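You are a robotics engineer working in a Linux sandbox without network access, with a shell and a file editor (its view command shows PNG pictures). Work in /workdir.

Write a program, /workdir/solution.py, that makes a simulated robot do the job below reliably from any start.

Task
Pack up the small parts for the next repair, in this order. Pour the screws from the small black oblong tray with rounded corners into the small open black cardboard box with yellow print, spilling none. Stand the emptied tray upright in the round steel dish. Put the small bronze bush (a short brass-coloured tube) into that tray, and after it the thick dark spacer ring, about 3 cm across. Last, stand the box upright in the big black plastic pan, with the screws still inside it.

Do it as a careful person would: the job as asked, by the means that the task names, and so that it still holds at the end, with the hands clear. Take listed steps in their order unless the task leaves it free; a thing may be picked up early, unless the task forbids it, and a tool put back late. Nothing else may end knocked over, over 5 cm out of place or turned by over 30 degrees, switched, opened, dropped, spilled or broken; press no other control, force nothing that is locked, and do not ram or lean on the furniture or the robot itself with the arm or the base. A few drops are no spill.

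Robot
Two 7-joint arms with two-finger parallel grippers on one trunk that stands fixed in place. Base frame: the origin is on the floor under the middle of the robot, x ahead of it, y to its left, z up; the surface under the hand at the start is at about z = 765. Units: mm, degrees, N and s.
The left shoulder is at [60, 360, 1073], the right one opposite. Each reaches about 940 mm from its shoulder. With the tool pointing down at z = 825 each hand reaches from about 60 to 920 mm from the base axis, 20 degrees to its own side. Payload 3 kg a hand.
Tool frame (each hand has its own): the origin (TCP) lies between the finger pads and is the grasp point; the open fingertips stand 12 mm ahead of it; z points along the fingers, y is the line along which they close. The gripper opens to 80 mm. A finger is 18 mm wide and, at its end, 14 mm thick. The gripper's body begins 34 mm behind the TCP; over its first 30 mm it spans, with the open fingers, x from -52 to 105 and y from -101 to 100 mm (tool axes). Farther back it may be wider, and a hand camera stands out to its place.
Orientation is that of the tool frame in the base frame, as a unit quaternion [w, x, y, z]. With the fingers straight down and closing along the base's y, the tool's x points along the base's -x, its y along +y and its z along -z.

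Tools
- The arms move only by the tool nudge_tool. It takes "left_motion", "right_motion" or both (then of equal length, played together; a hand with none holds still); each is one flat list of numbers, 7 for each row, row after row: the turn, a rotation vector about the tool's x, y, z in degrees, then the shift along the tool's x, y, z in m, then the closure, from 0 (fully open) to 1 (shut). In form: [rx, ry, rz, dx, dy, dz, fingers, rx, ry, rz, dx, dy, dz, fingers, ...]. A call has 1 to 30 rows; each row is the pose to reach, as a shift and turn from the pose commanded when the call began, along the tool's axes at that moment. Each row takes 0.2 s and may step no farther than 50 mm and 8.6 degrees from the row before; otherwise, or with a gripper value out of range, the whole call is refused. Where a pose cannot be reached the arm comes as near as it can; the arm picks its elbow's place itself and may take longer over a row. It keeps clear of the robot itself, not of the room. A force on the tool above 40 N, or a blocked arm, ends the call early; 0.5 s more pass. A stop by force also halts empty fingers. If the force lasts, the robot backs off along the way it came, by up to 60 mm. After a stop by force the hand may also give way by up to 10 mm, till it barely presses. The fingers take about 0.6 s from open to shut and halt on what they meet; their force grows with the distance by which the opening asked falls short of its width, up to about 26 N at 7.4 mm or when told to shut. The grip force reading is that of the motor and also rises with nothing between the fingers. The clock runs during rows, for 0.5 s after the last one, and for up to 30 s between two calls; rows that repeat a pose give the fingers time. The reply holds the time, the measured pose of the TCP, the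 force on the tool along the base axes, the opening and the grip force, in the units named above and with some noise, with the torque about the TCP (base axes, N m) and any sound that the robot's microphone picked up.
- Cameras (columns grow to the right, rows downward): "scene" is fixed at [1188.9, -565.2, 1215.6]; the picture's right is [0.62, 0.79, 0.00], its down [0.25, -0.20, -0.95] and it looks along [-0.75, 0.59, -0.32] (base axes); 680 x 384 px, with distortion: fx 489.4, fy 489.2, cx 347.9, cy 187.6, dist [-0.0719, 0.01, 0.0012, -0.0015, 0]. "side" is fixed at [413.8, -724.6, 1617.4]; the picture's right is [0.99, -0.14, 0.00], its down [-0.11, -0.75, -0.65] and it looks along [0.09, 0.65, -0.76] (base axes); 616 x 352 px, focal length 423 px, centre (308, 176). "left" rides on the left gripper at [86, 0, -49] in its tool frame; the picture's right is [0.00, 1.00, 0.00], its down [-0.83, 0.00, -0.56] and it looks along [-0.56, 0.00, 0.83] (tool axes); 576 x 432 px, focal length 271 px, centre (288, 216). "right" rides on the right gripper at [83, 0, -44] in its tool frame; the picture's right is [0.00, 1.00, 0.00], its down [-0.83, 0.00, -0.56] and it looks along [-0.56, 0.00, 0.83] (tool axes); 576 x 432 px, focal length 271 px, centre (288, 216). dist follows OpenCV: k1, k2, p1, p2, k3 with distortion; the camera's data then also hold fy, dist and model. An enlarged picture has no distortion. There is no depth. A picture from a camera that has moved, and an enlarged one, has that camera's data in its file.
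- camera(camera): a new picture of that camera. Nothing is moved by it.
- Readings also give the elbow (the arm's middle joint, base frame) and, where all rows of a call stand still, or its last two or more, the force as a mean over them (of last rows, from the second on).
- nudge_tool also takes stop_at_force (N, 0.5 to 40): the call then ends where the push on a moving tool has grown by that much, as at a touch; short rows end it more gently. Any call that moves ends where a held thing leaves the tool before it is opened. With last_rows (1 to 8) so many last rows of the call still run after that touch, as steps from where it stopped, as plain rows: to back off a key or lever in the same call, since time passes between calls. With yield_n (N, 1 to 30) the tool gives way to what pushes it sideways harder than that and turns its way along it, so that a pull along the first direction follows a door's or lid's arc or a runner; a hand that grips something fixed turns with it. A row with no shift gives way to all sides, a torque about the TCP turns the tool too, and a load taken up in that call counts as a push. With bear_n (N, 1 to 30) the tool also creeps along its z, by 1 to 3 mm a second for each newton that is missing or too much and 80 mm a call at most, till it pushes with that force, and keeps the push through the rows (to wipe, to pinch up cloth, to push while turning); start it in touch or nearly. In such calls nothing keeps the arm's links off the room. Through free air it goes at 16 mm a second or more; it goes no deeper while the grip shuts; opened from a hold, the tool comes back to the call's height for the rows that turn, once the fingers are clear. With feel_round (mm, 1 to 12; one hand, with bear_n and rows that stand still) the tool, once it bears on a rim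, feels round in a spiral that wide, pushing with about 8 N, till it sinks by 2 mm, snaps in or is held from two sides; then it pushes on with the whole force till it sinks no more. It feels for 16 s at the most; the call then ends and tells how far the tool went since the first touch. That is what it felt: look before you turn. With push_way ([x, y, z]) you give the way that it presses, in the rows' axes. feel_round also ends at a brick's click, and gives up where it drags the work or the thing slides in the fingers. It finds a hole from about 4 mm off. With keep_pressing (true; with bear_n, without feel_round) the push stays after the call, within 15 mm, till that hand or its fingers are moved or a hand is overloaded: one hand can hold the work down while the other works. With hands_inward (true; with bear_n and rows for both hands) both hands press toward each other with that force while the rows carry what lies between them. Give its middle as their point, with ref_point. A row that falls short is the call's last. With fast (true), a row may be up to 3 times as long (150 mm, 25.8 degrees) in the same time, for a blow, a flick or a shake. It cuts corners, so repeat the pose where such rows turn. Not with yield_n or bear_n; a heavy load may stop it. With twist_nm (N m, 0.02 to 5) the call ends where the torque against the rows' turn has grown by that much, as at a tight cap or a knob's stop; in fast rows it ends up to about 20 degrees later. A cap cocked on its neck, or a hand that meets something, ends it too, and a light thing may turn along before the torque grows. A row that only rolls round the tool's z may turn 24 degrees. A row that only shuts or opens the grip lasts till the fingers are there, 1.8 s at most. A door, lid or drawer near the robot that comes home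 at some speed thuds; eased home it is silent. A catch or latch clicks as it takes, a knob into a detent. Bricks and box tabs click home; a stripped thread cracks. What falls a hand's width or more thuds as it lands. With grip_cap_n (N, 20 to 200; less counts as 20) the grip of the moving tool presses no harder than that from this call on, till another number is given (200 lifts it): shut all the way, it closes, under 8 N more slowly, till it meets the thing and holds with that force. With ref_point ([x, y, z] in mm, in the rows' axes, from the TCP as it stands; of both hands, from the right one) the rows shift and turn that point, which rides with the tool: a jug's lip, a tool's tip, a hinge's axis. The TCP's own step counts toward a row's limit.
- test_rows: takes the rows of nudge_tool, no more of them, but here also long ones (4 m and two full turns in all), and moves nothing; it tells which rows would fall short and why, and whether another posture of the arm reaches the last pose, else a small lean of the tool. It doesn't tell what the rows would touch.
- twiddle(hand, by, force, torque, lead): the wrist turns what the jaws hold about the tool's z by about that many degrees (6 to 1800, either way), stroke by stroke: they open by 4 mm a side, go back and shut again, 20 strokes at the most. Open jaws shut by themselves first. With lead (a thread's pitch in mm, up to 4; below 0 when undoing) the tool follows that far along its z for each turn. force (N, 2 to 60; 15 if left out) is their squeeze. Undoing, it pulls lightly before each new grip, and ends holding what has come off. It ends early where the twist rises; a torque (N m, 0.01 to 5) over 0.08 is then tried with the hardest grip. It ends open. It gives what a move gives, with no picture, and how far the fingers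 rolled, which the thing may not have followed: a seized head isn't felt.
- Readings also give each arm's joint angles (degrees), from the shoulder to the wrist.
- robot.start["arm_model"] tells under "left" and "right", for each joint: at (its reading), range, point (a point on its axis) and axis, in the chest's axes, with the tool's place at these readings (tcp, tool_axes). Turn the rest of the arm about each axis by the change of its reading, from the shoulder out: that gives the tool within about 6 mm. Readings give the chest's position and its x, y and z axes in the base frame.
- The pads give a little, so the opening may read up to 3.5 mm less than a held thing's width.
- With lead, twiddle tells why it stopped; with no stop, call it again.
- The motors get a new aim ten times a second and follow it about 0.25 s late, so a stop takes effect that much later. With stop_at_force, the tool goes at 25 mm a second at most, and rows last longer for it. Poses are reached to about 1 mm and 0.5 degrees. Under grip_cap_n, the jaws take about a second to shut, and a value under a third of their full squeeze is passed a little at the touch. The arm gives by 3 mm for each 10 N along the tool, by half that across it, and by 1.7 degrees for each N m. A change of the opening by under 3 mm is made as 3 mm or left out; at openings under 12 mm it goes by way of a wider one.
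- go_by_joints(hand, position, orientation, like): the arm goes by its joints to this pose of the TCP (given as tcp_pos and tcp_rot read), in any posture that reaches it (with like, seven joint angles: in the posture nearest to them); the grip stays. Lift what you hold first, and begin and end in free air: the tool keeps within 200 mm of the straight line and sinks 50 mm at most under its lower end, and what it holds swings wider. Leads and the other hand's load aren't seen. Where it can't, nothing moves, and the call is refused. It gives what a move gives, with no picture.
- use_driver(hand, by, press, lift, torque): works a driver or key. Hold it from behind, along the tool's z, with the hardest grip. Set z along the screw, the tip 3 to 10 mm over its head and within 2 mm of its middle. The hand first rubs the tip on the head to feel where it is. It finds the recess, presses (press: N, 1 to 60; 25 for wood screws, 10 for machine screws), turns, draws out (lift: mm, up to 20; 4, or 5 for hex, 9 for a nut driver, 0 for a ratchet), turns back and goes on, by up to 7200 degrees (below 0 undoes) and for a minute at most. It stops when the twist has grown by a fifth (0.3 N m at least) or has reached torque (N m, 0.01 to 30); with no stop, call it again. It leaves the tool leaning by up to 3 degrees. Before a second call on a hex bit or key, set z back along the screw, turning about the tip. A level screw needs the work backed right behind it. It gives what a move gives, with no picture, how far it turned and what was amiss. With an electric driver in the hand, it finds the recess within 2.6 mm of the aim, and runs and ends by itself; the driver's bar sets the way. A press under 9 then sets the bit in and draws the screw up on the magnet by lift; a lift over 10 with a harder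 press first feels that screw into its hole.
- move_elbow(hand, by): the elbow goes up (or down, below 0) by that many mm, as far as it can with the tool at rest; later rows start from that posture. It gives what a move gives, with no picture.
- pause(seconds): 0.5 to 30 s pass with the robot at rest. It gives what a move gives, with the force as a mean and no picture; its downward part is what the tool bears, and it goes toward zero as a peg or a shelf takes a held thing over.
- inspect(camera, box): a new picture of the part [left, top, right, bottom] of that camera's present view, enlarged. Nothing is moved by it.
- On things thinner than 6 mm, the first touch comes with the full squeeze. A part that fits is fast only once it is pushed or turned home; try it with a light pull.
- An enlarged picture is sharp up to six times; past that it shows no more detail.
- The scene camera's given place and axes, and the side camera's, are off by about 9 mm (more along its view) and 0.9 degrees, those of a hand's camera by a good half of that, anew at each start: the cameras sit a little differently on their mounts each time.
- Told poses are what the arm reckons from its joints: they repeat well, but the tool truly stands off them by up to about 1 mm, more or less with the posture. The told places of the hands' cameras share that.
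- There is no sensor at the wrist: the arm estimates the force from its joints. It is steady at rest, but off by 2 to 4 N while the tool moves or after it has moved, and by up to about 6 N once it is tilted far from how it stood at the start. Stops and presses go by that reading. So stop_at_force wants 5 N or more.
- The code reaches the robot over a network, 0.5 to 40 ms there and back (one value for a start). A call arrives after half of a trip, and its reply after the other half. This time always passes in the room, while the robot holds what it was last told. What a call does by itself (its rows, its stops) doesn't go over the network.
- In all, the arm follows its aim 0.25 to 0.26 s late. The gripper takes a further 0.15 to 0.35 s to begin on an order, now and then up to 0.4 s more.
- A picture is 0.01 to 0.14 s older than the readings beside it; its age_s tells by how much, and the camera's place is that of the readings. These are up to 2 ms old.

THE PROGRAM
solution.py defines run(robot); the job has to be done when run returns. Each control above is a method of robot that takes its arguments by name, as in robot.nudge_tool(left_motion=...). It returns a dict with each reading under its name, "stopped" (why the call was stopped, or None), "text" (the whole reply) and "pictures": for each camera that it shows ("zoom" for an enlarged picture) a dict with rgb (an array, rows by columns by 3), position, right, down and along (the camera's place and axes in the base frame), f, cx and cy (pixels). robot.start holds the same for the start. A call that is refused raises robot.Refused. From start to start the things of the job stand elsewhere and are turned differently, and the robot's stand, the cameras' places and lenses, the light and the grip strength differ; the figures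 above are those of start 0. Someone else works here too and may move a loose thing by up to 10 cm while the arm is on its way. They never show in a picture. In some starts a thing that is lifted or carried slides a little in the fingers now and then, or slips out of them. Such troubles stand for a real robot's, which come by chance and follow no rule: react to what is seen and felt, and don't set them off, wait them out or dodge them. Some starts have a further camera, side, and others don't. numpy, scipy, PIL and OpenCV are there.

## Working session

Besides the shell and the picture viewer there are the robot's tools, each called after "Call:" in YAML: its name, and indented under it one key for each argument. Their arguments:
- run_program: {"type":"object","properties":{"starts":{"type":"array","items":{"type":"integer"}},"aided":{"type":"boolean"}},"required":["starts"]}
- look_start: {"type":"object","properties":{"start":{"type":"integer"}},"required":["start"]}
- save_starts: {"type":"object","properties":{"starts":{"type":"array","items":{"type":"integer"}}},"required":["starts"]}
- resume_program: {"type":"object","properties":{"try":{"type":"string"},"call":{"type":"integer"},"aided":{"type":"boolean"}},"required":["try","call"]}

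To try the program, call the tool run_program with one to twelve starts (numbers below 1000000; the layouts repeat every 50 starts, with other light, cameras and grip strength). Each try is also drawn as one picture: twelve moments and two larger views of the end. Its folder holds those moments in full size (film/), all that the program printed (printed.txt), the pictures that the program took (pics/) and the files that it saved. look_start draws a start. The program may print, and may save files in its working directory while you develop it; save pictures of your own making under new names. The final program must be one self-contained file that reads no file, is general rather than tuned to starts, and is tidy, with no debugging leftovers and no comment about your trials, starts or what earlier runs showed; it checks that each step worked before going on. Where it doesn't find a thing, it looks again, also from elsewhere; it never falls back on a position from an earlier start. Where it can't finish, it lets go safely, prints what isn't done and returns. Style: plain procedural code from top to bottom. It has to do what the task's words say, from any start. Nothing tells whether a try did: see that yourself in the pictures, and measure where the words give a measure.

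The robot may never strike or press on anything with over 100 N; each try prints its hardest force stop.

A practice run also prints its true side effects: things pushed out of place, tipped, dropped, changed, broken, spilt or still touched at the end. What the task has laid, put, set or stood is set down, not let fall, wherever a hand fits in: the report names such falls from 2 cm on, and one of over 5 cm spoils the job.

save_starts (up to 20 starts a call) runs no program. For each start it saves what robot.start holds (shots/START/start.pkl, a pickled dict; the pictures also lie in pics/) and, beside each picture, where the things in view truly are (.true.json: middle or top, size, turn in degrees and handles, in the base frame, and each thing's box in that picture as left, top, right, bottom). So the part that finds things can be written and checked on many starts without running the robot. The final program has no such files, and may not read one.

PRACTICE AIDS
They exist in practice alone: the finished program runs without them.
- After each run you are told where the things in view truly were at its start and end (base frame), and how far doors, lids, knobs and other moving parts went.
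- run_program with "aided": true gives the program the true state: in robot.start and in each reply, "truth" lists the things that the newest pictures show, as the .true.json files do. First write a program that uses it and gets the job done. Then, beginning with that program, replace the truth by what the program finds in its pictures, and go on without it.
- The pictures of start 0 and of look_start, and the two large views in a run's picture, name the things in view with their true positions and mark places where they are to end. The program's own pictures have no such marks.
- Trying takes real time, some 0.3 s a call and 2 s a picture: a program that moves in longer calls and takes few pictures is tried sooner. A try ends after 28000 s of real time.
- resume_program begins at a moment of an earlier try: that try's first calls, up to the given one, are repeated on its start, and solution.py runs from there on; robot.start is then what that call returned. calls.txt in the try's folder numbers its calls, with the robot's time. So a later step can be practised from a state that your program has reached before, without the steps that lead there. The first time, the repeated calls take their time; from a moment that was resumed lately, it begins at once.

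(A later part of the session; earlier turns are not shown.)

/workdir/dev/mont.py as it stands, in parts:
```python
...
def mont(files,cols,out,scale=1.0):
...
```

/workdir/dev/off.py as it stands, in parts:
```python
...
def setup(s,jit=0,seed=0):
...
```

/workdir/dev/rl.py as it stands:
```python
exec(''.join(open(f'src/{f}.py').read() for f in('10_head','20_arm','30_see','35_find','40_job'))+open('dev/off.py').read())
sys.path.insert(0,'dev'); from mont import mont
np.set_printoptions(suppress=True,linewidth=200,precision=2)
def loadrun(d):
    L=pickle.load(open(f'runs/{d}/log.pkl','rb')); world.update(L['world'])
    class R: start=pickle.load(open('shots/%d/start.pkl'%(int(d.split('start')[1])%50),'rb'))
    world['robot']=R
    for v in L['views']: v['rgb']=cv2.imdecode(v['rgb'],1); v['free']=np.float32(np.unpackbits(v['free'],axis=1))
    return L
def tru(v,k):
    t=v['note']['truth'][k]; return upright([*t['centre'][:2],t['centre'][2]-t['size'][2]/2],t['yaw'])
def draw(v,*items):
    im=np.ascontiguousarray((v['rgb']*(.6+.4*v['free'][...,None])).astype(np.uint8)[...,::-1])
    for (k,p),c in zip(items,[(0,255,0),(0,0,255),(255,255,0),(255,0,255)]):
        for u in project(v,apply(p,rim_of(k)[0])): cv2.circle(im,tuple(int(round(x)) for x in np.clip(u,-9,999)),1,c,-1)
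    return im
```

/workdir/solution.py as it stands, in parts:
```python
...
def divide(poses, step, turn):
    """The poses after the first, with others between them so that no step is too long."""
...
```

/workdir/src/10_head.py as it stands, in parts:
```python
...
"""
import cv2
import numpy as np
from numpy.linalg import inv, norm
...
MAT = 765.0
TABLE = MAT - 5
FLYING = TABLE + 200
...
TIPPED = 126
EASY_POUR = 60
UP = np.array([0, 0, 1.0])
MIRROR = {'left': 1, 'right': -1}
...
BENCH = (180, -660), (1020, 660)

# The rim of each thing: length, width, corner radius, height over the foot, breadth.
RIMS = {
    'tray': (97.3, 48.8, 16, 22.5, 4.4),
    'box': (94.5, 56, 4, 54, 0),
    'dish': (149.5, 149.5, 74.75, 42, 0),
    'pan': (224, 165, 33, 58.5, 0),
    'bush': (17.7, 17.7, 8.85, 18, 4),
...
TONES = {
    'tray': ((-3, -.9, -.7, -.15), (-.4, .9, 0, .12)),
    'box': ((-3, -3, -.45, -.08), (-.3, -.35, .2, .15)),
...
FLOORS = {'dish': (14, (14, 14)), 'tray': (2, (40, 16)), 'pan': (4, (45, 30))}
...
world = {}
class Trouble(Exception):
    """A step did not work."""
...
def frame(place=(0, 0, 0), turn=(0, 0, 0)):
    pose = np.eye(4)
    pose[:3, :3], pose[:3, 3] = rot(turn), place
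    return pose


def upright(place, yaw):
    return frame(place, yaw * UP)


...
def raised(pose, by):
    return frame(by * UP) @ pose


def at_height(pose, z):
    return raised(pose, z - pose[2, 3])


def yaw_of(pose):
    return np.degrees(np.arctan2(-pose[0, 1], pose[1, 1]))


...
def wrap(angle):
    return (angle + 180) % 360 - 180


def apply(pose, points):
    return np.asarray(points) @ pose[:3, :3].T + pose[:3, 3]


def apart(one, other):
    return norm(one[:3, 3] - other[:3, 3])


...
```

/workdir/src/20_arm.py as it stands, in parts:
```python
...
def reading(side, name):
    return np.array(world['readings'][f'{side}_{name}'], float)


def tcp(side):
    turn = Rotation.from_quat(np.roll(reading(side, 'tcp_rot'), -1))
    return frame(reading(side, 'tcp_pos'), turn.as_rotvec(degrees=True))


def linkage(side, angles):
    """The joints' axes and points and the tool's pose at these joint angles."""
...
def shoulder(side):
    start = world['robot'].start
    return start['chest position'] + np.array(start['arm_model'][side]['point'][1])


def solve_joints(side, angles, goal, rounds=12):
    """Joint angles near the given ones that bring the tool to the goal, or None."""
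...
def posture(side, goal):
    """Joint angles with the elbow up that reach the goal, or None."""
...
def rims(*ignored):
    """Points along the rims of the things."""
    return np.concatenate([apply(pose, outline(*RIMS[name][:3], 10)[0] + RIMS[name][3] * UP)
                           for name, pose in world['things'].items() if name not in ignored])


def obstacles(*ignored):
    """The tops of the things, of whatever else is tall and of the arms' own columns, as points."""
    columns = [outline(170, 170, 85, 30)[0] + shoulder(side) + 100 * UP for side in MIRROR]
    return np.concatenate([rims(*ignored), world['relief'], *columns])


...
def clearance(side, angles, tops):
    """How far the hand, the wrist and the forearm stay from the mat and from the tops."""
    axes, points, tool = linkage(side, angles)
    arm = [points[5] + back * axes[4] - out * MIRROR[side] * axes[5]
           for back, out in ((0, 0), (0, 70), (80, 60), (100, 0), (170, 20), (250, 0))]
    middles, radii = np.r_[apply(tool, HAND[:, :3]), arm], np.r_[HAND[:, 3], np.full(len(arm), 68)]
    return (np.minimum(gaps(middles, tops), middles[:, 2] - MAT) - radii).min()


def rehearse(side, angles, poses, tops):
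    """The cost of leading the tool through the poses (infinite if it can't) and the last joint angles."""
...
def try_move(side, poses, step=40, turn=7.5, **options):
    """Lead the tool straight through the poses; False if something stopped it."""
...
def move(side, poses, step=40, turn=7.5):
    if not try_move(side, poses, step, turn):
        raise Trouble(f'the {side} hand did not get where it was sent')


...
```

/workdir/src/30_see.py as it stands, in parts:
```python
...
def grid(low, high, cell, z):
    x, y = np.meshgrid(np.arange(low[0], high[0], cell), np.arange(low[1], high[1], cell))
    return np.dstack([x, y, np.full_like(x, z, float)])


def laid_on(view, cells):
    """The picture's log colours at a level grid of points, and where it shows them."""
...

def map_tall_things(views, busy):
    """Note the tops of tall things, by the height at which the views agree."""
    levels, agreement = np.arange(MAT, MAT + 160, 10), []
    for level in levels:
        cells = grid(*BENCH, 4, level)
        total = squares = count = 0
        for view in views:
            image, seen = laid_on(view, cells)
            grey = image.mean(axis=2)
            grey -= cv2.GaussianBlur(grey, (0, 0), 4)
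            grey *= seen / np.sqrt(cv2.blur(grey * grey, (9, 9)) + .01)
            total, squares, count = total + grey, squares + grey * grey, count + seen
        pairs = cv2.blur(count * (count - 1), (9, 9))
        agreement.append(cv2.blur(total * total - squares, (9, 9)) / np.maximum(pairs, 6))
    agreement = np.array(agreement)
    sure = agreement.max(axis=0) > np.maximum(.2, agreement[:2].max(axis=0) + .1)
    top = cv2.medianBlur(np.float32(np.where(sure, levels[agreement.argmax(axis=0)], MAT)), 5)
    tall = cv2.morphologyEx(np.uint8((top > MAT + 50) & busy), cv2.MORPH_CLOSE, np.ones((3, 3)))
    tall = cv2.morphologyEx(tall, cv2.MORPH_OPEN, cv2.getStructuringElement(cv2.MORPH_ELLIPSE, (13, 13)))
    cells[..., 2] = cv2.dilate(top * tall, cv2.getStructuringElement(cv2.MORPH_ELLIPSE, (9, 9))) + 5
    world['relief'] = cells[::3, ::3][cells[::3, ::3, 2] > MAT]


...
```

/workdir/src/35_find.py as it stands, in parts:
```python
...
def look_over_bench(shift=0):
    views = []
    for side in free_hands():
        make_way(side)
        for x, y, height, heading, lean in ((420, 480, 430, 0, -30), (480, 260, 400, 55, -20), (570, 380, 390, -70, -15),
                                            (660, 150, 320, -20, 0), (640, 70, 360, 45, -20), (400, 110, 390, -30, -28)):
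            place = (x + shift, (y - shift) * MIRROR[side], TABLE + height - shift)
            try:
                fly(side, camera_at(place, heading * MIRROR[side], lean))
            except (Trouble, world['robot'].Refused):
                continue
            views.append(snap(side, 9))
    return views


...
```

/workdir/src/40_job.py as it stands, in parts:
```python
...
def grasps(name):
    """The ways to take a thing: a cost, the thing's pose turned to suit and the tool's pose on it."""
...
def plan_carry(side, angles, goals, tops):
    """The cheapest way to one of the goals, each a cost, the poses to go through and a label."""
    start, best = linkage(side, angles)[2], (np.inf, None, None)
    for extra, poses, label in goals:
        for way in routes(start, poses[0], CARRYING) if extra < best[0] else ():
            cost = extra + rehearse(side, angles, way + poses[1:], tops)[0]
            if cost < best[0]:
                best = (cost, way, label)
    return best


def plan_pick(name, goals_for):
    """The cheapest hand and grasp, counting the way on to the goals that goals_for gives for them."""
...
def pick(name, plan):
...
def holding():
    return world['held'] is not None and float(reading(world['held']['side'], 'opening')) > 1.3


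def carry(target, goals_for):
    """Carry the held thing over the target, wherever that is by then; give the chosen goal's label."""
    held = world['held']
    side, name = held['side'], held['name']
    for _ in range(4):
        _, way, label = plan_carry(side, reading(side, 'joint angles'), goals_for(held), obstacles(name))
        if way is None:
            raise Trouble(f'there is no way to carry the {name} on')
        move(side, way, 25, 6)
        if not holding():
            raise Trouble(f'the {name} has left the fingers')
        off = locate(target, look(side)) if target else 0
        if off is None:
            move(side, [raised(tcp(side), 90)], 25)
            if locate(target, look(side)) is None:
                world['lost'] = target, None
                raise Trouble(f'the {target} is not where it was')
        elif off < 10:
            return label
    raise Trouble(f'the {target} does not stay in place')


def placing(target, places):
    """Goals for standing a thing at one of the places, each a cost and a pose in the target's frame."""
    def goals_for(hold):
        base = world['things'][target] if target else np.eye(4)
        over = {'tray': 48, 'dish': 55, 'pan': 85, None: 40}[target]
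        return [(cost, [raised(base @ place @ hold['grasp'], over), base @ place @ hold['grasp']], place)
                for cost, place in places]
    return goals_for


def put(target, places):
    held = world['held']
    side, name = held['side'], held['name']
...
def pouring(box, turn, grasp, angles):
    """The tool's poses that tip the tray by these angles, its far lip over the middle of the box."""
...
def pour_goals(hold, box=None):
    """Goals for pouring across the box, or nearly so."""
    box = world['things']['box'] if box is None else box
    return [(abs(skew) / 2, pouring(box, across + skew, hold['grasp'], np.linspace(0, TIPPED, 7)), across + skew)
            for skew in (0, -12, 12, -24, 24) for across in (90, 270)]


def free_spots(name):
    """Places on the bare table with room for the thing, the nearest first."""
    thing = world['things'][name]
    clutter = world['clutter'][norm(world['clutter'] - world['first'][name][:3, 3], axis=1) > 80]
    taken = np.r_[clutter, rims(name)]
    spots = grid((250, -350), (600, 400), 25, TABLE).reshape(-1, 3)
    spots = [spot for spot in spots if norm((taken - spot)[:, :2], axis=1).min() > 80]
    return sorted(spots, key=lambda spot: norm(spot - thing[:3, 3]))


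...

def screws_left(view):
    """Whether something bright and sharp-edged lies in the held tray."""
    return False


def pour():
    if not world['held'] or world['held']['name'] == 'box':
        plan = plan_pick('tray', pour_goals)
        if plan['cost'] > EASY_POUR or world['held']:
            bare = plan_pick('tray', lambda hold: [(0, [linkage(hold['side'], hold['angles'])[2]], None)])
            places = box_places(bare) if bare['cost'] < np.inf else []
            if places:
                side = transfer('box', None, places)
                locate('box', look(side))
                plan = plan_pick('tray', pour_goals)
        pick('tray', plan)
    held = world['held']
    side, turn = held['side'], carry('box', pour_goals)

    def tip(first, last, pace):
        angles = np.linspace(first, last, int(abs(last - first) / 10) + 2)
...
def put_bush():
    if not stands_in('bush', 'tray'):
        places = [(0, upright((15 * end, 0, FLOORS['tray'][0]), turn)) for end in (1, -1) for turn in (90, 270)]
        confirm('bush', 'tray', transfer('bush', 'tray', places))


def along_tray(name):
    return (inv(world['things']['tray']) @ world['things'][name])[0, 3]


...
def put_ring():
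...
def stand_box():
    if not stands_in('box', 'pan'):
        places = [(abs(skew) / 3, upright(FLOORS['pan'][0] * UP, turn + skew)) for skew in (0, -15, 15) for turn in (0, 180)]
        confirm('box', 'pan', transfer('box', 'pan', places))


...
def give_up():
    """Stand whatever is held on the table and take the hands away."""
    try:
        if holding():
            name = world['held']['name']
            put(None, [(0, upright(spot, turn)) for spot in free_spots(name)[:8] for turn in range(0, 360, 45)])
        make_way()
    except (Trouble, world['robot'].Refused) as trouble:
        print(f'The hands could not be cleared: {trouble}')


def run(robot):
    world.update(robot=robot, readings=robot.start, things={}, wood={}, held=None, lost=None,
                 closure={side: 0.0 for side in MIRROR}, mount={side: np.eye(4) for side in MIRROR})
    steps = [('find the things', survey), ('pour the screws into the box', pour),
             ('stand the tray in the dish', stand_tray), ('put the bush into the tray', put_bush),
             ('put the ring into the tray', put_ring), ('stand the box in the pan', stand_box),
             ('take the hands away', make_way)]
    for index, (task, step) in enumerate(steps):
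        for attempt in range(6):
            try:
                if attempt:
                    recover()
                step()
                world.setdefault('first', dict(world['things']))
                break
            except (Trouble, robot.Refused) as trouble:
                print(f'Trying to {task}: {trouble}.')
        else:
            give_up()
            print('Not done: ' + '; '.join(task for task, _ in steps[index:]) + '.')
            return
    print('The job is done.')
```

View /tmp/m.png

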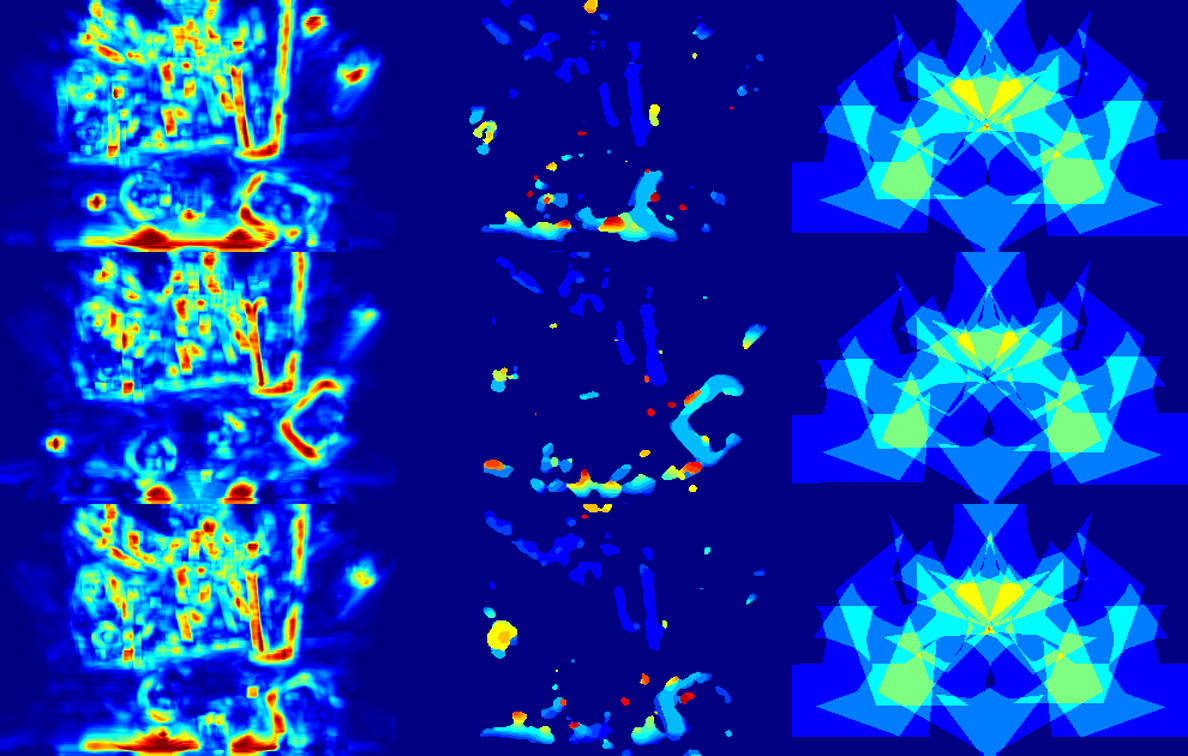

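```bash
cd /workdir && cat >> dev/off.py <<'E'
def mock(s,jit=0,seed=0):
    th=setup(s,jit,seed); t=th['tray'][:3,3]-[850,124,0]
    g=grid(*BENCH,6,TABLE).reshape(-1,3); q=g-t
    m=((q[:,0]>505+(430-q[:,1])*.1)&(q[:,1]>-130)&(q[:,1]<440))|((q[:,0]>505)&(q[:,1]>-265)&(q[:,1]<=-130))|(g[:,0]<208)
    world.update(held=None,lost=None,first=dict(th),clutter=g[m]); return th
E
cat > /tmp/a.py <<'E'
exec(open('dev/rl.py').read())
from multiprocessing import Pool
def one(s):
    th=mock(s); t=time.time()
    bare=plan_pick('tray', lambda hold: [(0, [linkage(hold['side'], hold['angles'])[2]], None)])
    p=plan_pick('tray',pour_goals); info=''
    if p['cost']<np.inf:
        c,way,lab=plan_carry(p['side'],p['angles'],pour_goals(p),obstacles('tray')); 
        d=th['box'][:3,3]-shoulder(p['side'])
        info='%s wall%+d carry %.0f turn %d head-rad %d'%(p['side'],np.sign(p['grasp'][1,3]),c,lab,wrap(yaw_of(th['box'])+lab-np.degrees(np.arctan2(d[1],d[0]))))
    return '%d box %s d%.0f bare %.0f tot %.0f %s t%.0f'%(s,th['box'][:2,3].astype(int),norm((th['box'][:3,3]-shoulder('left'))[:2]),bare['cost'],p['cost'],info,time.time()-t)
with Pool(2) as P:
    for r in P.imap(one,range(50)): print(r)
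E
OMP_NUM_THREADS=1 OPENBLAS_NUM_THREADS=1 python /tmp/a.py
```

```text
0 box [341  22] d439 bare 62 tot 89 left wall+1 carry 56 turn 270 head-rad -38 t2
1 box [415 -93] d575 bare 34 tot 57 left wall-1 carry 35 turn 90 head-rad 104 t2
2 box [251 -52] d454 bare 32 tot 82 left wall-1 carry 60 turn 90 head-rad 162 t1
3 box [ 496 -105] d637 bare 18 tot 52 left wall-1 carry 34 turn 114 head-rad 82 t1
4 box [424 -97] d584 bare 12 tot 38 left wall-1 carry 27 turn 270 head-rad 141 t2
5 box [412 -12] d512 bare 34 tot 58 left wall-1 carry 36 turn 270 head-rad 44 t1
6 box [483 -30] d575 bare 34 tot 68 left wall-1 carry 46 turn 66 head-rad 92 t2
7 box [383 -37] d512 bare 12 tot 57 left wall-1 carry 46 turn 294 head-rad 46 t1
8 box [334 -89] d526 bare 34 tot 63 left wall-1 carry 41 turn 78 head-rad 93 t2
9 box [ 510 -114] d654 bare 15 tot inf  t1
10 box [411 -96] d576 bare 34 tot 61 left wall-1 carry 39 turn 270 head-rad 153 t2
11 box [ 421 -147] d622 bare 18 tot inf  t1
12 box [ 427 -111] d597 bare 18 tot 40 left wall-1 carry 23 turn 270 head-rad 78 t1
13 box [411 -94] d574 bare 62 tot 92 left wall+1 carry 59 turn 282 head-rad 54 t1
14 box [ 306 -164] d579 bare 18 tot 88 left wall-1 carry 70 turn 66 head-rad 154 t1
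15 box [ 402 -205] d661 bare 15 tot inf  t1
16 box [424  76] d462 bare 62 tot 90 left wall+1 carry 57 turn 90 head-rad -30 t2
17 box [ 276 -118] d525 bare 12 tot inf  t1
18 box [ 308 -227] d637 bare 15 tot inf  t1
19 box [ 351 -209] d639 bare 34 tot 80 left wall+1 carry 52 turn 102 head-rad 68 t1
20 box [ 290 -303] d702 bare 12 tot inf  t1
21 box [ 378 -131] d585 bare 14 tot 47 left wall-1 carry 35 turn 258 head-rad 149 t2
22 box [ 368 -230] d666 bare 15 tot inf  t1
23 box [393 -34] d516 bare 62 tot 86 left wall+1 carry 53 turn 90 head-rad 66 t1
24 box [348 -33] d487 bare 34 tot 58 left wall-1 carry 36 turn 90 head-rad 76 t2
25 box [436 -62] d565 bare 12 tot 39 left wall-1 carry 28 turn 90 head-rad 56 t1
26 box [397 -86] d559 bare 34 tot 57 left wall-1 carry 35 turn 270 head-rad 66 t2
27 box [448 -44] d560 bare 34 tot 64 left wall-1 carry 42 turn 102 head-rad 127 t2
28 box [454 -53] d571 bare 34 tot 72 left wall-1 carry 50 turn 246 head-rad 148 t1
29 box [ 472 -186] d684 bare 34 tot inf  t1
30 box [ 305 -129] d547 bare 33 tot inf  t1
31 box [514 -35] d602 bare 34 tot inf  t1
32 box [ 347 -106] d547 bare 34 tot 58 left wall-1 carry 36 turn 90 head-rad 64 t2
33 box [ 369 -111] d563 bare 12 tot 41 left wall-1 carry 30 turn 258 head-rad 92 t2
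34 box [ 373 -181] d625 bare 12 tot inf  t1
35 box [276 -13] d431 bare 12 tot inf  t1
36 box [ 442 -128] d620 bare 34 tot 56 left wall-1 carry 34 turn 90 head-rad 76 t1
37 box [ 438 -161] d644 bare 12 tot 46 left wall-1 carry 36 turn 114 head-rad 82 t1
38 box [507 -70] d620 bare 15 tot 55 left wall+1 carry 35 turn 90 head-rad 135 t1
39 box [405 -82] d561 bare 12 tot 38 left wall-1 carry 27 turn 90 head-rad 143 t2
40 box [419 -38] d536 bare 62 tot 87 left wall+1 carry 54 turn 270 head-rad 134 t2
41 box [ 386 -159] d613 bare 33 tot inf  t1
42 box [ 398 -224] d675 bare 34 tot inf  t1
43 box [ 405 -130] d600 bare 12 tot 41 left wall-1 carry 30 turn 102 head-rad 66 t1
44 box [ 267 -175] d574 bare 12 tot 69 left wall+1 carry 48 turn 90 head-rad 79 t1
45 box [385 -77] d545 bare 62 tot 99 left wall+1 carry 65 turn 294 head-rad 53 t1
46 box [ 321 -131] d556 bare 12 tot 54 left wall-1 carry 43 turn 294 head-rad 152 t2
47 box [470 -56] d584 bare 34 tot 63 left wall-1 carry 41 turn 102 head-rad 64 t1
48 box [ 419 -167] d638 bare 62 tot 98 left wall+1 carry 64 turn 294 head-rad 65 t1
49 box [487 -48] d591 bare 62 tot 87 left wall+1 carry 54 turn 90 head-rad 136 t2
```

```bash
cd /workdir && python - <<'E'
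import re
def sub(f,a,b):
    s=open(f).read(); assert s.count(a)==1,(f,a,s.count(a)); open(f,'w').write(s.replace(a,b))
def between(f,a,b,new):
    s=open(f).read(); i=s.index(a); j=s.index(b,i); open(f,'w').write(s[:i]+new+s[j:])
open('dev/ed.py','w').write('''def sub(f,a,b):
    s=open(f).read(); assert s.count(a)==1,(f,a,s.count(a)); open(f,'w').write(s.replace(a,b))
def between(f,a,b,new):
    s=open(f).read(); i=s.index(a); j=s.index(b,i) if b else len(s); open(f,'w').write(s[:i]+new+s[j:])
H,A,S,F,J=('src/%s.py'%n for n in ('10_head','20_arm','30_see','35_find','40_job'))
''')
exec(open('dev/ed.py').read())
sub(H,"'tray': ((-3, -.9, -.7, -.15), (-.4, .9, 0, .12))","'tray': ((-3, -.9, -.7, -.15), (.3, .9, 0, .12))")
sub(H,"EASY_POUR = 60\n","")
sub(H,"# The rim of each thing","""# Where a hand's camera looks over the bench from: x, y, height, heading, lean.
LOOKOUTS = ((420, 480, 430, 0, -30), (430, 415, 430, 0, -30), (480, 260, 400, 55, -20), (535, 225, 400, 55, -20),
            (570, 380, 390, -70, -15), (630, 400, 390, -70, -15), (660, 150, 320, -20, 0), (640, 70, 360, 45, -20),
            (400, 110, 390, -30, -28))

# The rim of each thing""")
between(F,"        for x, y, height, heading, lean in ((420","            place =","        for x, y, height, heading, lean in LOOKOUTS:\n")
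between(S,"def map_tall_things","    agreement = np.array(agreement)",'''def map_tall_things(views, busy):
    """Note the tops of tall things, by the height at which neighbouring views agree."""
    def pattern(view):
        image, seen = laid_on(view, cells)
        grey = image.mean(axis=2)
        grey -= cv2.GaussianBlur(grey, (0, 0), 3)
        return grey * seen / np.sqrt(cv2.blur(grey * grey, (7, 7)) + .005), seen

    pairs = [pair for pair in zip(views, views[1:]) if apart(pair[0]['told'], pair[1]['told']) < 80]
    levels, agreement = np.arange(MAT, MAT + 160, 10), []
    for level in levels:
        cells = grid(*BENCH, 4, level)
        total, count = sum(np.multiply(pattern(one), pattern(other)) for one, other in pairs)
        agreement.append(cv2.blur(total, (9, 9)) / np.maximum(cv2.blur(count, (9, 9)), 1))
''')
sub(J,"""            cost = extra + rehearse(side, angles, way + poses[1:], tops)[0]
            if cost < best[0]:
                best = (cost, way, label)
""","""            cost, there = rehearse(side, angles, way, tops)
            if extra + cost < best[0]:
                cost += extra + rehearse(side, there, poses[1:], tops)[0]
                best = min(best, (cost, way, label), key=lambda entry: entry[0])
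""")
between(J,"def carry(target","def placing",'''def carry(target, goals_for):
    """Carry the held thing over the target, wherever that is by then; give the chosen goal's label."""
    held = world['held']
    side, name = held['side'], held['name']
    for _ in range(4):
        _, way, label = plan_carry(side, reading(side, 'joint angles'), goals_for(held), obstacles(name))
        if way is None:
            raise Trouble(f'there is no way to carry the {name} on')
        move(side, way, 25, 6)
        if not holding():
            raise Trouble(f'the {name} has left the fingers')
        off = locate(target, look(side)) if target else 0
        if off is None:
            look_past_load(target)
        elif off < 10:
            return label
    raise Trouble(f'the {target} does not stay in place')


def look_past_load(target):
    """Step aside with the held thing till the target shows."""
    side = world['held']['side']
    start, outward = tcp(side), np.copysign(1, inv(world['held']['grasp'])[1, 3])
    for aside, height in ((80, 50), (130, 120), (-100, 120)):
        try_move(side, [raised(start @ frame((0, aside * outward, 0)), height)], 25)
        if not holding():
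            raise Trouble('the load has left the fingers')
        if locate(target, look(side)) is not None:
            return
    world['lost'] = target, None
    raise Trouble(f'the {target} is not where it was')


''')
between(J,"def free_spots","def screws_left",'''def free_places(name):
    """Poses on the bare table with room for the thing and the fingers, the nearest first."""
    clutter = world['clutter'][norm(world['clutter'] - world['first'][name][:3, 3], axis=1) > 80]
    spots = grid((240, -400), (600, 450), 20, TABLE).reshape(-1, 3)
    half, others = np.array(RIMS[name][:2]) / 2, rims(name)
    for spot in sorted(spots, key=lambda spot: norm(spot - world['things'][name][:3, 3])):
        near = clutter[norm(clutter - spot, axis=1) < 100]
        for yaw in range(0, 180, 20):
            pose = upright(spot, yaw)
            if all((np.abs(apply(inv(pose), points)[:, :2]) > half + margin).any(axis=1).all()
                   for points, margin in ((near, 17), (others, (25, 45)))):
                yield pose


def box_places(hold, limit):
    """Free places of the box at which the pour would cost less than the limit."""
    side, tops, places = hold['side'], obstacles('box', 'tray'), []
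    for box in free_places('box'):
        x, y, _ = box[:3, 3] - shoulder(side)
        for goal in pour_goals(hold, box)[:2]:
            swing = wrap(yaw_of(box) + goal[2] - np.degrees(np.arctan2(y, x))) * MIRROR[side]
            if 470 < np.hypot(x, y) < 640 and 55 < swing < 150:
                cost = hold['cost'] + plan_carry(side, hold['angles'], [goal], tops)[0]
                places += [(cost, box), (cost, box @ frame(turn=180 * UP))] * int(cost < limit)
        if len(places) >= 24:
            break
    return sorted(places, key=lambda entry: entry[0])[:8]


def ready_box():
    """Plan the pour; where the box stands badly for it, stand the box elsewhere first."""
    plan = plan_pick('tray', pour_goals)
    bare = plan_pick('tray', lambda hold: [(0, [linkage(hold['side'], hold['angles'])[2]], None)])
    if world['held'] or plan['cost'] > bare['cost'] + 55:
        places = box_places(bare, np.inf if world['held'] else plan['cost'] - 30)
        if places:
            locate('box', look(transfer('box', None, places)))
            plan = plan_pick('tray', pour_goals)
    return plan


''')
between(J,"def pour():","    held = world['held']\n    side, turn",'''def pour():
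    held = world['held']
    if held and held['name'] == 'tray':
        if plan_carry(held['side'], reading(held['side'], 'joint angles'), pour_goals(held), obstacles('tray'))[1] is None:
            put(None, [(0, world['things']['tray'])])
    if not world['held'] or world['held']['name'] == 'box':
        pick('tray', ready_box())
''')
sub(J,"""            put(None, [(0, upright(spot, turn)) for spot in free_spots(name)[:8] for turn in range(0, 360, 45)])
""","""            put(None, [(0, pose @ frame(turn=turn * UP)) for pose in islice(free_places(name), 40) for turn in (0, 180)])
""")
sub(J,"for attempt in range(6):","for attempt in range(8):")
sub(H,"import cv2\n","from itertools import islice\n\nimport cv2\n")
E
cat > dev/plan_all.py <<'E'
exec(open('dev/rl.py').read())
from multiprocessing import Pool
JIT=int(sys.argv[1]); SEED=int(sys.argv[2]) if len(sys.argv)>2 else 0
LOGS=[]
def transfer(name,target,places):
    p=plan_pick(name,placing(target,places))
    LOGS.append('%s %s %.0f'%(name,p.get('side','?')[0],p['cost']))
    if p['cost']<np.inf:
        pl=plan_carry(p['side'],p['angles'],placing(target,places)(p),obstacles(name))[2]
        new=world['things'][target]@pl if target else pl
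        if not target: LOGS.append('by %.0f'%apart(new,world['things'][name]))
        world['things'][name]=new
def look(s): pass
def locate(*a): pass
def confirm(*a): pass
def shove_bush(): world['things']['bush']=world['things']['tray']@frame((34*np.sign(along_tray('bush')),0,2))
def one(s):
    th=mock(s,JIT,SEED); t=time.time(); LOGS.clear()
    bare=plan_pick('tray', lambda hold: [(0, [linkage(hold['side'], hold['angles'])[2]], None)])
    p=ready_box(); LOGS.append('pour %.0f'%(p['cost']-bare['cost']))
    if p['cost']<np.inf:
        c,way,lab=plan_carry(p['side'],p['angles'],pour_goals(p),obstacles('tray'))
        a=rehearse(p['side'],p['angles'],way,obstacles('tray'))[1]
        room=[]
        for q in pouring(th['box'],lab,p['grasp'],np.r_[np.linspace(0,TIPPED,14),np.linspace(TIPPED,0,14)]):
            a=solve_joints(p['side'],a,q,30); room.append(clearance(p['side'],a,obstacles('tray')))
        LOGS.append('room %.0f skew %d'%(min(room),(lab-90+45)%180-45))
        places=[(0, upright(FLOORS['dish'][0] * UP, turn)) for turn in range(0, 360, 20)]
        c,way,pl=plan_carry(p['side'],a,placing('dish',places)(p),obstacles('tray')); LOGS.append('dish %.0f'%c)
        if pl is not None:
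            th['tray']=th['dish']@pl; put_bush(); put_ring(); stand_box()
    return '%d '%s+' | '.join(LOGS)+' t%.0f'%(time.time()-t)
with Pool(2) as P:
    for r in P.imap(one,range(50)):
        if len(sys.argv)<4 or 'inf' in r: print(r)
E
OMP_NUM_THREADS=1 OPENBLAS_NUM_THREADS=1 python dev/plan_all.py 0
```

```text
0 pour 47 | room 12 skew 0 | dish inf t2
1 pour 23 | room 12 skew 0 | dish 8 | bush l 26 | ring l 37 | box l 25 t8
2 box l 69 | by 113 | pour 23 | room 12 skew 0 | dish 8 | bush ? inf | ring l 66 | box l 24 t12
3 pour 34 | room 12 skew 24 | dish 8 | bush l 15 | ring l 18 | box l 26 t6
4 pour 26 | room 12 skew 0 | dish 9 | bush l 19 | ring l 20 | box ? inf t6
5 pour 27 | room 13 skew 0 | dish 20 | bush l 28 | ring l 80 | box ? inf t8
6 pour 34 | room 12 skew -24 | dish 8 | bush l 23 | ring l 36 | box l 22 t6
7 pour 51 | room 13 skew 24 | dish 30 | bush l 62 | ring ? inf | box l 25 t8
8 pour 36 | room 12 skew -12 | dish 14 | bush l 15 | ring l 18 | box l 34 t8
9 box l 42 | by 35 | pour 22 | room 12 skew 0 | dish 8 | bush l 30 | ring l 38 | box ? inf t11
10 pour 30 | room 12 skew 0 | dish 9 | bush l 22 | ring l 31 | box l 28 t6
11 box l 43 | by 20 | pour 22 | room 12 skew 0 | dish 8 | bush l 20 | ring l 65 | box l 28 t9
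12 pour 23 | room 12 skew 0 | dish 8 | bush l 15 | ring l 19 | box ? inf t6
13 pour 31 | room 13 skew 12 | dish 16 | bush l 33 | ring l 49 | box l 22 t7
14 box l 45 | by 42 | pour 24 | room 12 skew 0 | dish 10 | bush l 17 | ring l 84 | box ? inf t10
15 box l 39 | by 67 | pour 22 | room 12 skew 0 | dish 8 | bush l 15 | ring l 23 | box ? inf t11
16 pour 41 | room 13 skew 0 | dish inf t2
17 box l 52 | by 44 | pour 35 | room 12 skew 0 | dish 15 | bush l 82 | ring l 20 | box ? inf t9
18 box l 40 | by 93 | pour 23 | room 12 skew 0 | dish 8 | bush l 17 | ring ? inf | box ? inf t11
19 pour 52 | room 13 skew 12 | dish 16 | bush l 31 | ring l 72 | box ? inf t5
20 box l 45 | by 169 | pour 25 | room 13 skew 0 | dish 8 | bush l 23 | ring l 22 | box ? inf t13
21 pour 33 | room 12 skew -12 | dish 9 | bush l 16 | ring l 20 | box ? inf t7
22 box l 45 | by 71 | pour 25 | room 13 skew 0 | dish 8 | bush l 17 | ring l 27 | box ? inf t9
23 pour 33 | room 12 skew 0 | dish 12 | bush l 22 | ring l 19 | box l 23 t6
24 pour 31 | room 12 skew 0 | dish 19 | bush l 75 | ring l 115 | box ? inf t4
25 pour 28 | room 13 skew 0 | dish 9 | bush l 19 | ring l 98 | box ? inf t7
26 pour 23 | room 12 skew 0 | dish 8 | bush l 77 | ring l 81 | box ? inf t5
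27 pour 30 | room 12 skew 12 | dish 8 | bush l 17 | ring l 58 | box l 31 t7
28 pour 38 | room 12 skew -24 | dish 10 | bush l 46 | ring l 71 | box l 23 t5
29 box l 70 | by 66 | pour 22 | room 12 skew 0 | dish 8 | bush l 19 | ring l 21 | box ? inf t10
30 box l 95 | by 62 | pour 23 | room 12 skew 0 | dish 8 | bush l 21 | ring l 26 | box l 23 t8
31 box l 70 | by 8 | pour 22 | room 12 skew 0 | dish 8 | bush l 35 | ring l 58 | box l 69 t10
32 pour 28 | room 12 skew 0 | dish 17 | bush ? inf | ring l 18 | box l 23 t5
33 pour 35 | room 12 skew -24 | dish 8 | bush l 18 | ring l 43 | box l 23 t7
34 box l 40 | by 42 | pour 23 | room 13 skew 0 | dish 9 | bush l 30 | ring l 74 | box l 77 t9
35 box l 39 | by 107 | pour 23 | room 12 skew 0 | dish 8 | bush l 19 | ring l 84 | box l 81 t9
36 pour 22 | room 12 skew 0 | dish 8 | bush l 17 | ring l 20 | box l 25 t5
37 pour 39 | room 12 skew 24 | dish 11 | bush l 16 | ring l 42 | box l 36 t6
38 pour 41 | room 12 skew 0 | dish 9 | bush l 16 | ring l 94 | box ? inf t6
39 pour 26 | room 12 skew 0 | dish 9 | bush l 48 | ring ? inf | box l 76 t5
40 pour 25 | room 12 skew 0 | dish 8 | bush l 19 | ring l 40 | box l 23 t8
41 box l 98 | by 6 | pour 25 | room 13 skew 0 | dish 8 | bush l 19 | ring l 62 | box l 32 t11
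42 box l 73 | by 66 | pour 25 | room 13 skew 0 | dish 8 | bush l 18 | ring l 18 | box ? inf t10
43 pour 30 | room 13 skew 12 | dish 8 | bush l 27 | ring l 23 | box l 26 t6
44 box l 38 | by 118 | pour 23 | room 13 skew 0 | dish 9 | bush l 43 | ring l 24 | box ? inf t11
45 pour 47 | room 12 skew 24 | dish 27 | bush l 28 | ring l 101 | box l 32 t7
46 box l 39 | by 50 | pour 23 | room 12 skew 0 | dish 8 | bush l 26 | ring l 37 | box ? inf t15
47 pour 29 | room 13 skew 12 | dish 8 | bush l 39 | ring l 54 | box l 24 t5
48 pour 44 | room 13 skew 24 | dish 9 | bush l 27 | ring l 78 | box ? inf t7
49 pour 25 | room 12 skew 0 | dish 9 | bush l 46 | ring l 58 | box ? inf t7
```

```bash
cd /workdir && cat > /tmp/a.py <<'E'
exec(open('dev/rl.py').read())
th=mock(4); st=world['robot'].start
for s in MIRROR:
    m=st['arm_model'][s]; print(s,m['range'],m['at'],np.round(m['axis'],2).tolist(),shoulder(s))
tops=obstacles('box')
for extra,pose,g in grasps('box'):
    for s in MIRROR:
        a=posture(s,at_height(pose@g,FLYING))
        print(s,extra,yaw_of(pose).round(),None if a is None else (a.round(),rehearse(s,a,[pose@g],tops)[0],clearance(s,a,tops)))
E
python /tmp/a.py; grep -n "def posture" -A14 src/mech.py src/aid.py runs/012_start4/*.py 2>/dev/null | head -40
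```

```text
left [[-164.0, 164.0], [-99.0, 99.0], [-164.0, 164.0], [6.0, 174.0], [-164.0, 164.0], [-33.0, 179.0], [-209.0, 119.0]] [14.33, 0.87, 5.7, 100.76, -0.1, 78.37, 20.05] [[0.0, 0.0, -1.0], [0.25, 0.97, 0.0], [-0.01, 0.0, -1.0], [0.34, 0.94, -0.0], [-0.92, 0.34, 0.2], [0.34, 0.94, 0.0], [-0.0, -0.0, 1.0]] [  60.   360.2 1072.9]
right [[-164.0, 164.0], [-99.0, 99.0], [-164.0, 164.0], [6.0, 174.0], [-164.0, 164.0], [-33.0, 179.0], [-209.0, 119.0]] [5.87, 3.48, 4.5, 101.88, -0.35, 74.67, 10.45] [[0.0, 0.0, 1.0], [-0.1, 0.99, 0.0], [0.06, 0.01, 1.0], [-0.18, 0.98, 0.0], [0.95, 0.17, -0.26], [-0.18, 0.98, -0.0], [-0.0, -0.0, -1.0]] [  60.  -359.8 1072.9]
left 0 -180.0 (array([ 62.,  10.,  -8., 128., -36.,  33., -97.]), np.float64(0.7156272197670769), np.float64(186.01712227919268))
right 0 -180.0 (array([  35.,  -12.,    0.,  155.,  -43.,   21., -106.]), inf, np.float64(102.4301800772937))
left 8 -180.0 (array([  56.,   11.,   -3.,  124.,  -14.,   39., -116.]), np.float64(0.6871769140649788), np.float64(192.20542291155135))
right 8 -180.0 (array([  38.,  -10.,   -1.,  152.,  -15.,   30., -131.]), inf, np.float64(122.42310701152405))
left 0 -0.0 (array([ 43.,  23.,   3., 103.,  17.,  73.,  39.]), np.float64(0.5774830787367714), np.float64(193.7627601241295))
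right 0 -0.0 (array([ 29.,   4.,   2., 129.,  13.,  69.,  24.]), inf, np.float64(178.48017600348953))
left 8 -0.0 (array([ 47.,  17.,   2., 111.,  10.,  60.,  44.]), np.float64(0.6235981259609839), np.float64(196.78339747361105))
right 8 -0.0 (array([ 33.,  -2.,   1., 138.,   8.,  55.,  28.]), inf, np.float64(168.50038604953693))
runs/012_start4/solution.py:176:def posture(side, goal):
runs/012_start4/solution.py-177-    """Joint angles with the elbow up that reach the goal, or None."""
runs/012_start4/solution.py-178-    model = world['robot'].start['arm_model'][side]
runs/012_start4/solution.py-179-    x, y, _ = apply(goal, -200 * UP) - shoulder(side)
runs/012_start4/solution.py-180-    bearing, middle = np.degrees(np.arctan2(y, x)), np.mean(model['range'][6])
runs/012_start4/solution.py-181-    roll = middle + wrap(MIRROR[side] * (yaw_of(goal) - bearing) - middle)
runs/012_start4/solution.py-182-    return solve_joints(side, np.array([-MIRROR[side] * bearing, 10, 0, 110, 0, 50, roll]), goal, 30)
runs/012_start4/solution.py-183-
runs/012_start4/solution.py-184-
runs/012_start4/solution.py-185-def obstacles(*ignored):
runs/012_start4/solution.py-186-    """The tops of everything that stands well above the table, as points."""
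runs/012_start4/solution.py-187-    column = outline(170, 170, 85, 30)[0]
runs/012_start4/solution.py-188-    tops = [world['relief']] + [column + shoulder(side) + 100 * UP for side in MIRROR]
runs/012_start4/solution.py-189-    for name, pose in world['things'].items():
runs/012_start4/solution.py-190-        length, width, corner, height, _ = RIMS[name]
```

```bash
cd /workdir && cat > /tmp/a.py <<'E'
exec(open('dev/rl.py').read())
th=mock(4); tops=obstacles('box')
extra,pose,g=list(grasps('box'))[2]; s='right'
a=posture(s,at_height(pose@g,FLYING))
for q in divide([linkage(s,a)[2],pose@g],60,16):
    a=solve_joints(s,a,q); print(a)
    axes,points,tool=linkage(s,a)
    arm = [points[5] + back * axes[4] - out * MIRROR[s] * axes[5] for back, out in ((0, 0), (0, 70), (80, 60), (100, 0), (170, 20), (250, 0))]
    print(clearance(s,a,tops),np.array(arm).round().tolist())
E
python /tmp/a.py; grep -n "def clearance" -A12 runs/012_start4/solution.py
```

```text
[ 29.14   9.49   2.21 130.87  14.    62.06  22.33]
102.53047608776058 [[438.0, -130.0, 1128.0], [414.0, -66.0, 1139.0], [460.0, -48.0, 1076.0], [492.0, -97.0, 1051.0], [523.0, -55.0, 1000.0], [573.0, -46.0, 936.0]]
[ 29.26  16.04   2.43 131.47  14.89  55.05  20.71]
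30.625324458076193 [[437.0, -128.0, 1074.0], [414.0, -63.0, 1085.0], [454.0, -49.0, 1016.0], [482.0, -99.0, 990.0], [507.0, -60.0, 934.0], [550.0, -56.0, 864.0]]
[ 29.28  23.41   2.73 130.72  15.9   48.54  19.03]
-37.03442104986141 [[436.0, -126.0, 1021.0], [415.0, -59.0, 1030.0], [447.0, -49.0, 957.0], [472.0, -101.0, 931.0], [492.0, -65.0, 871.0], [527.0, -65.0, 796.0]]
196:def clearance(side, angles, tops):
197-    """How far the hand, the wrist and the forearm stay from the table and from the tops."""
198-    axes, points, tool = linkage(side, angles)
199-    wrist, forearm, housing = points[5], points[4] - points[3], -MIRROR[side] * axes[5]
200-    forearm = axes[4] * np.sign(axes[4] @ forearm)
201-    arm = [wrist - back * forearm + out * housing
202-           for back, out in ((0, 0), (0, 70), (80, 60), (100, 0), (170, 20), (250, 0))]
203-    middles, radii = np.r_[apply(tool, HAND[:, :3]), arm], np.r_[HAND[:, 3], np.full(len(arm), 60)]
204-    offsets = middles[:, None] - tops
205-    offsets[..., 2] = np.maximum(offsets[..., 2], 0)
206-    gaps = np.minimum(norm(offsets, axis=2).min(axis=1, initial=1e3), middles[:, 2] - MAT)
207-    return (gaps - radii).min()
208-
```

```bash
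cd /workdir && python - <<'E'
exec(open('dev/ed.py').read())
sub(A,"points[5] + back * axes[4] - out * MIRROR[side] * axes[5]","points[5] + MIRROR[side] * (back * axes[4] - out * axes[5])")
E
export OMP_NUM_THREADS=1 OPENBLAS_NUM_THREADS=1;  python dev/plan_all.py 0 | sed 's/ | room 1[23]//; s/ skew / s/; s/ t[0-9]*$//' | awk '{print}' | cut -c1-110
```

```text
0 pour 47 s0 | dish inf
1 pour 23 s0 | dish 8 | bush r 16 | ring l 30 | box r 22
2 box l 69 | by 113 | pour 23 s0 | dish 8 | bush r 44 | ring r 14 | box l 24
3 pour 34 s24 | dish 8 | bush l 15 | ring r 14 | box l 26
4 pour 27 s0 | dish 7 | bush l 21 | ring l 19 | box r 36
5 pour 27 s0 | dish 20 | bush r 16 | ring r 14 | box r 23
6 pour 34 s-24 | dish 8 | bush r 15 | ring r 23 | box l 22
7 pour 25 s0 | dish 7 | bush l 40 | ring l 46 | box l 25
8 pour 36 s-12 | dish 14 | bush r 14 | ring l 18 | box l 34
9 box l 42 | by 35 | pour 22 s0 | dish 8 | bush r 15 | ring r 20 | box r 38
10 pour 30 s0 | dish 9 | bush r 14 | ring l 25 | box r 23
11 box l 43 | by 20 | pour 22 s0 | dish 8 | bush l 20 | ring r 14 | box r 23
12 pour 23 s0 | dish 8 | bush l 15 | ring l 19 | box r 48
13 pour 31 s12 | dish 16 | bush r 15 | ring r 18 | box l 22
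14 box l 45 | by 42 | pour 24 s0 | dish 10 | bush r 15 | ring r 14 | box r 28
15 pour 36 s0 | dish 7 | bush l 15 | ring r 20 | box r 25
16 pour 41 s0 | dish inf
17 box l 34 | by 205 | pour 23 s0 | dish 7 | bush r 14 | ring l 20 | box r 30
18 box l 32 | by 198 | pour 29 s0 | dish 7 | bush r 18 | ring r 14 | box r 24
19 pour 52 s12 | dish 16 | bush r 20 | ring r 18 | box r 34
20 box l 37 | by 250 | pour 23 s0 | dish 7 | bush r 16 | ring r 14 | box r 40
21 pour 33 s-12 | dish 9 | bush r 14 | ring r 18 | box r 30
22 box l 45 | by 71 | pour 25 s0 | dish 8 | bush r 15 | ring r 20 | box r 24
23 pour 33 s0 | dish 12 | bush r 15 | ring l 19 | box l 23
24 pour 31 s0 | dish 19 | bush r 15 | ring l 115 | box r 23
25 pour 31 s0 | dish 9 | bush l 19 | ring r 15 | box r 25
26 pour 23 s0 | dish 8 | bush r 14 | ring r 14 | box r 23
27 pour 30 s12 | dish 8 | bush l 17 | ring r 14 | box l 31
28 pour 38 s-24 | dish 10 | bush r 43 | ring l 71 | box l 23
29 box l 70 | by 66 | pour 22 s0 | dish 8 | bush l 19 | ring r 15 | box r 37
30 box l 95 | by 62 | pour 23 s0 | dish 8 | bush l 21 | ring r 18 | box l 23
31 box r 70 | by 8 | pour 22 s0 | dish 8 | bush r 15 | ring l 58 | box r 56
32 pour 28 s0 | dish 17 | bush ? inf | ring r 14 | box r 23
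33 pour 38 s-24 | dish 8 | bush l 18 | ring r 14 | box l 23
34 pour 54 s12 | dish 8 | bush r 14 | ring l 69 | box r 63
35 pour 29 s0 | dish 8 | bush r 23 | ring r 14 | box r 71
36 pour 22 s0 | dish 8 | bush r 16 | ring r 19 | box l 25
37 pour 42 s24 | dish 11 | bush l 16 | ring r 15 | box l 36
38 pour 41 s0 | dish 9 | bush r 15 | ring r 15 | box r 27
39 pour 29 s0 | dish 9 | bush r 39 | ring r 14 | box r 72
40 pour 25 s0 | dish 8 | bush r 15 | ring l 40 | box l 23
41 box r 92 | by 6 | pour 25 s0 | dish 8 | bush l 19 | ring r 15 | box l 32
42 box l 73 | by 66 | pour 25 s0 | dish 8 | bush r 17 | ring r 16 | box r 38
43 pour 33 s12 | dish 8 | bush r 15 | ring l 23 | box l 26
44 box l 35 | by 207 | pour 23 s0 | dish 7 | bush r 21 | ring r 16 | box r 57
45 pour 47 s24 | dish 27 | bush r 18 | ring r 14 | box r 29
46 box l 34 | by 142 | pour 23 s0 | dish 7 | bush r 18 | ring r 15 | box r 45
47 pour 29 s12 | dish 8 | bush r 22 | ring l 54 | box r 23
48 pour 44 s24 | dish 9 | bush r 20 | ring r 17 | box r 22
49 pour 25 s0 | dish 9 | bush r 17 | ring l 46 | box r 23
```

```bash
cd /workdir && cat > /tmp/a.py <<'E'
exec(open('dev/rl.py').read())
ims=[]
for s in (0,16,32,24,28,34,35,39,30,41,31,44):
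    th=mock(s)
    im=np.full((200,450,3),255,np.uint8)
    px=lambda p:(int((450-p[1])/2),int((580-p[0])/2))
    for p in world['clutter']: cv2.circle(im,px(p),1,(200,200,200),-1)
    for p in rims(): cv2.circle(im,px(p),1,(0,0,255),-1)
    cv2.putText(im,str(s),(5,20),0,.7,(0,0,0),2); ims.append(im)
mont(ims,3,'/tmp/m.png',1)
for k in ('box','ring','bush'):
    g=[]
    for s in range(50):
        th=mock(s); g.append(int(22-min(c for c,_,_ in grasps(k))/4))
    print(k,sorted((x,i) for i,x in enumerate(g))[:6])
E
python /tmp/a.py
```

```text
box [(22, 0), (22, 1), (22, 2), (22, 3), (22, 4), (22, 5)]
ring [(22, 0), (22, 1), (22, 2), (22, 3), (22, 4), (22, 5)]
bush [(22, 0), (22, 1), (22, 2), (22, 3), (22, 4), (22, 5)]
```

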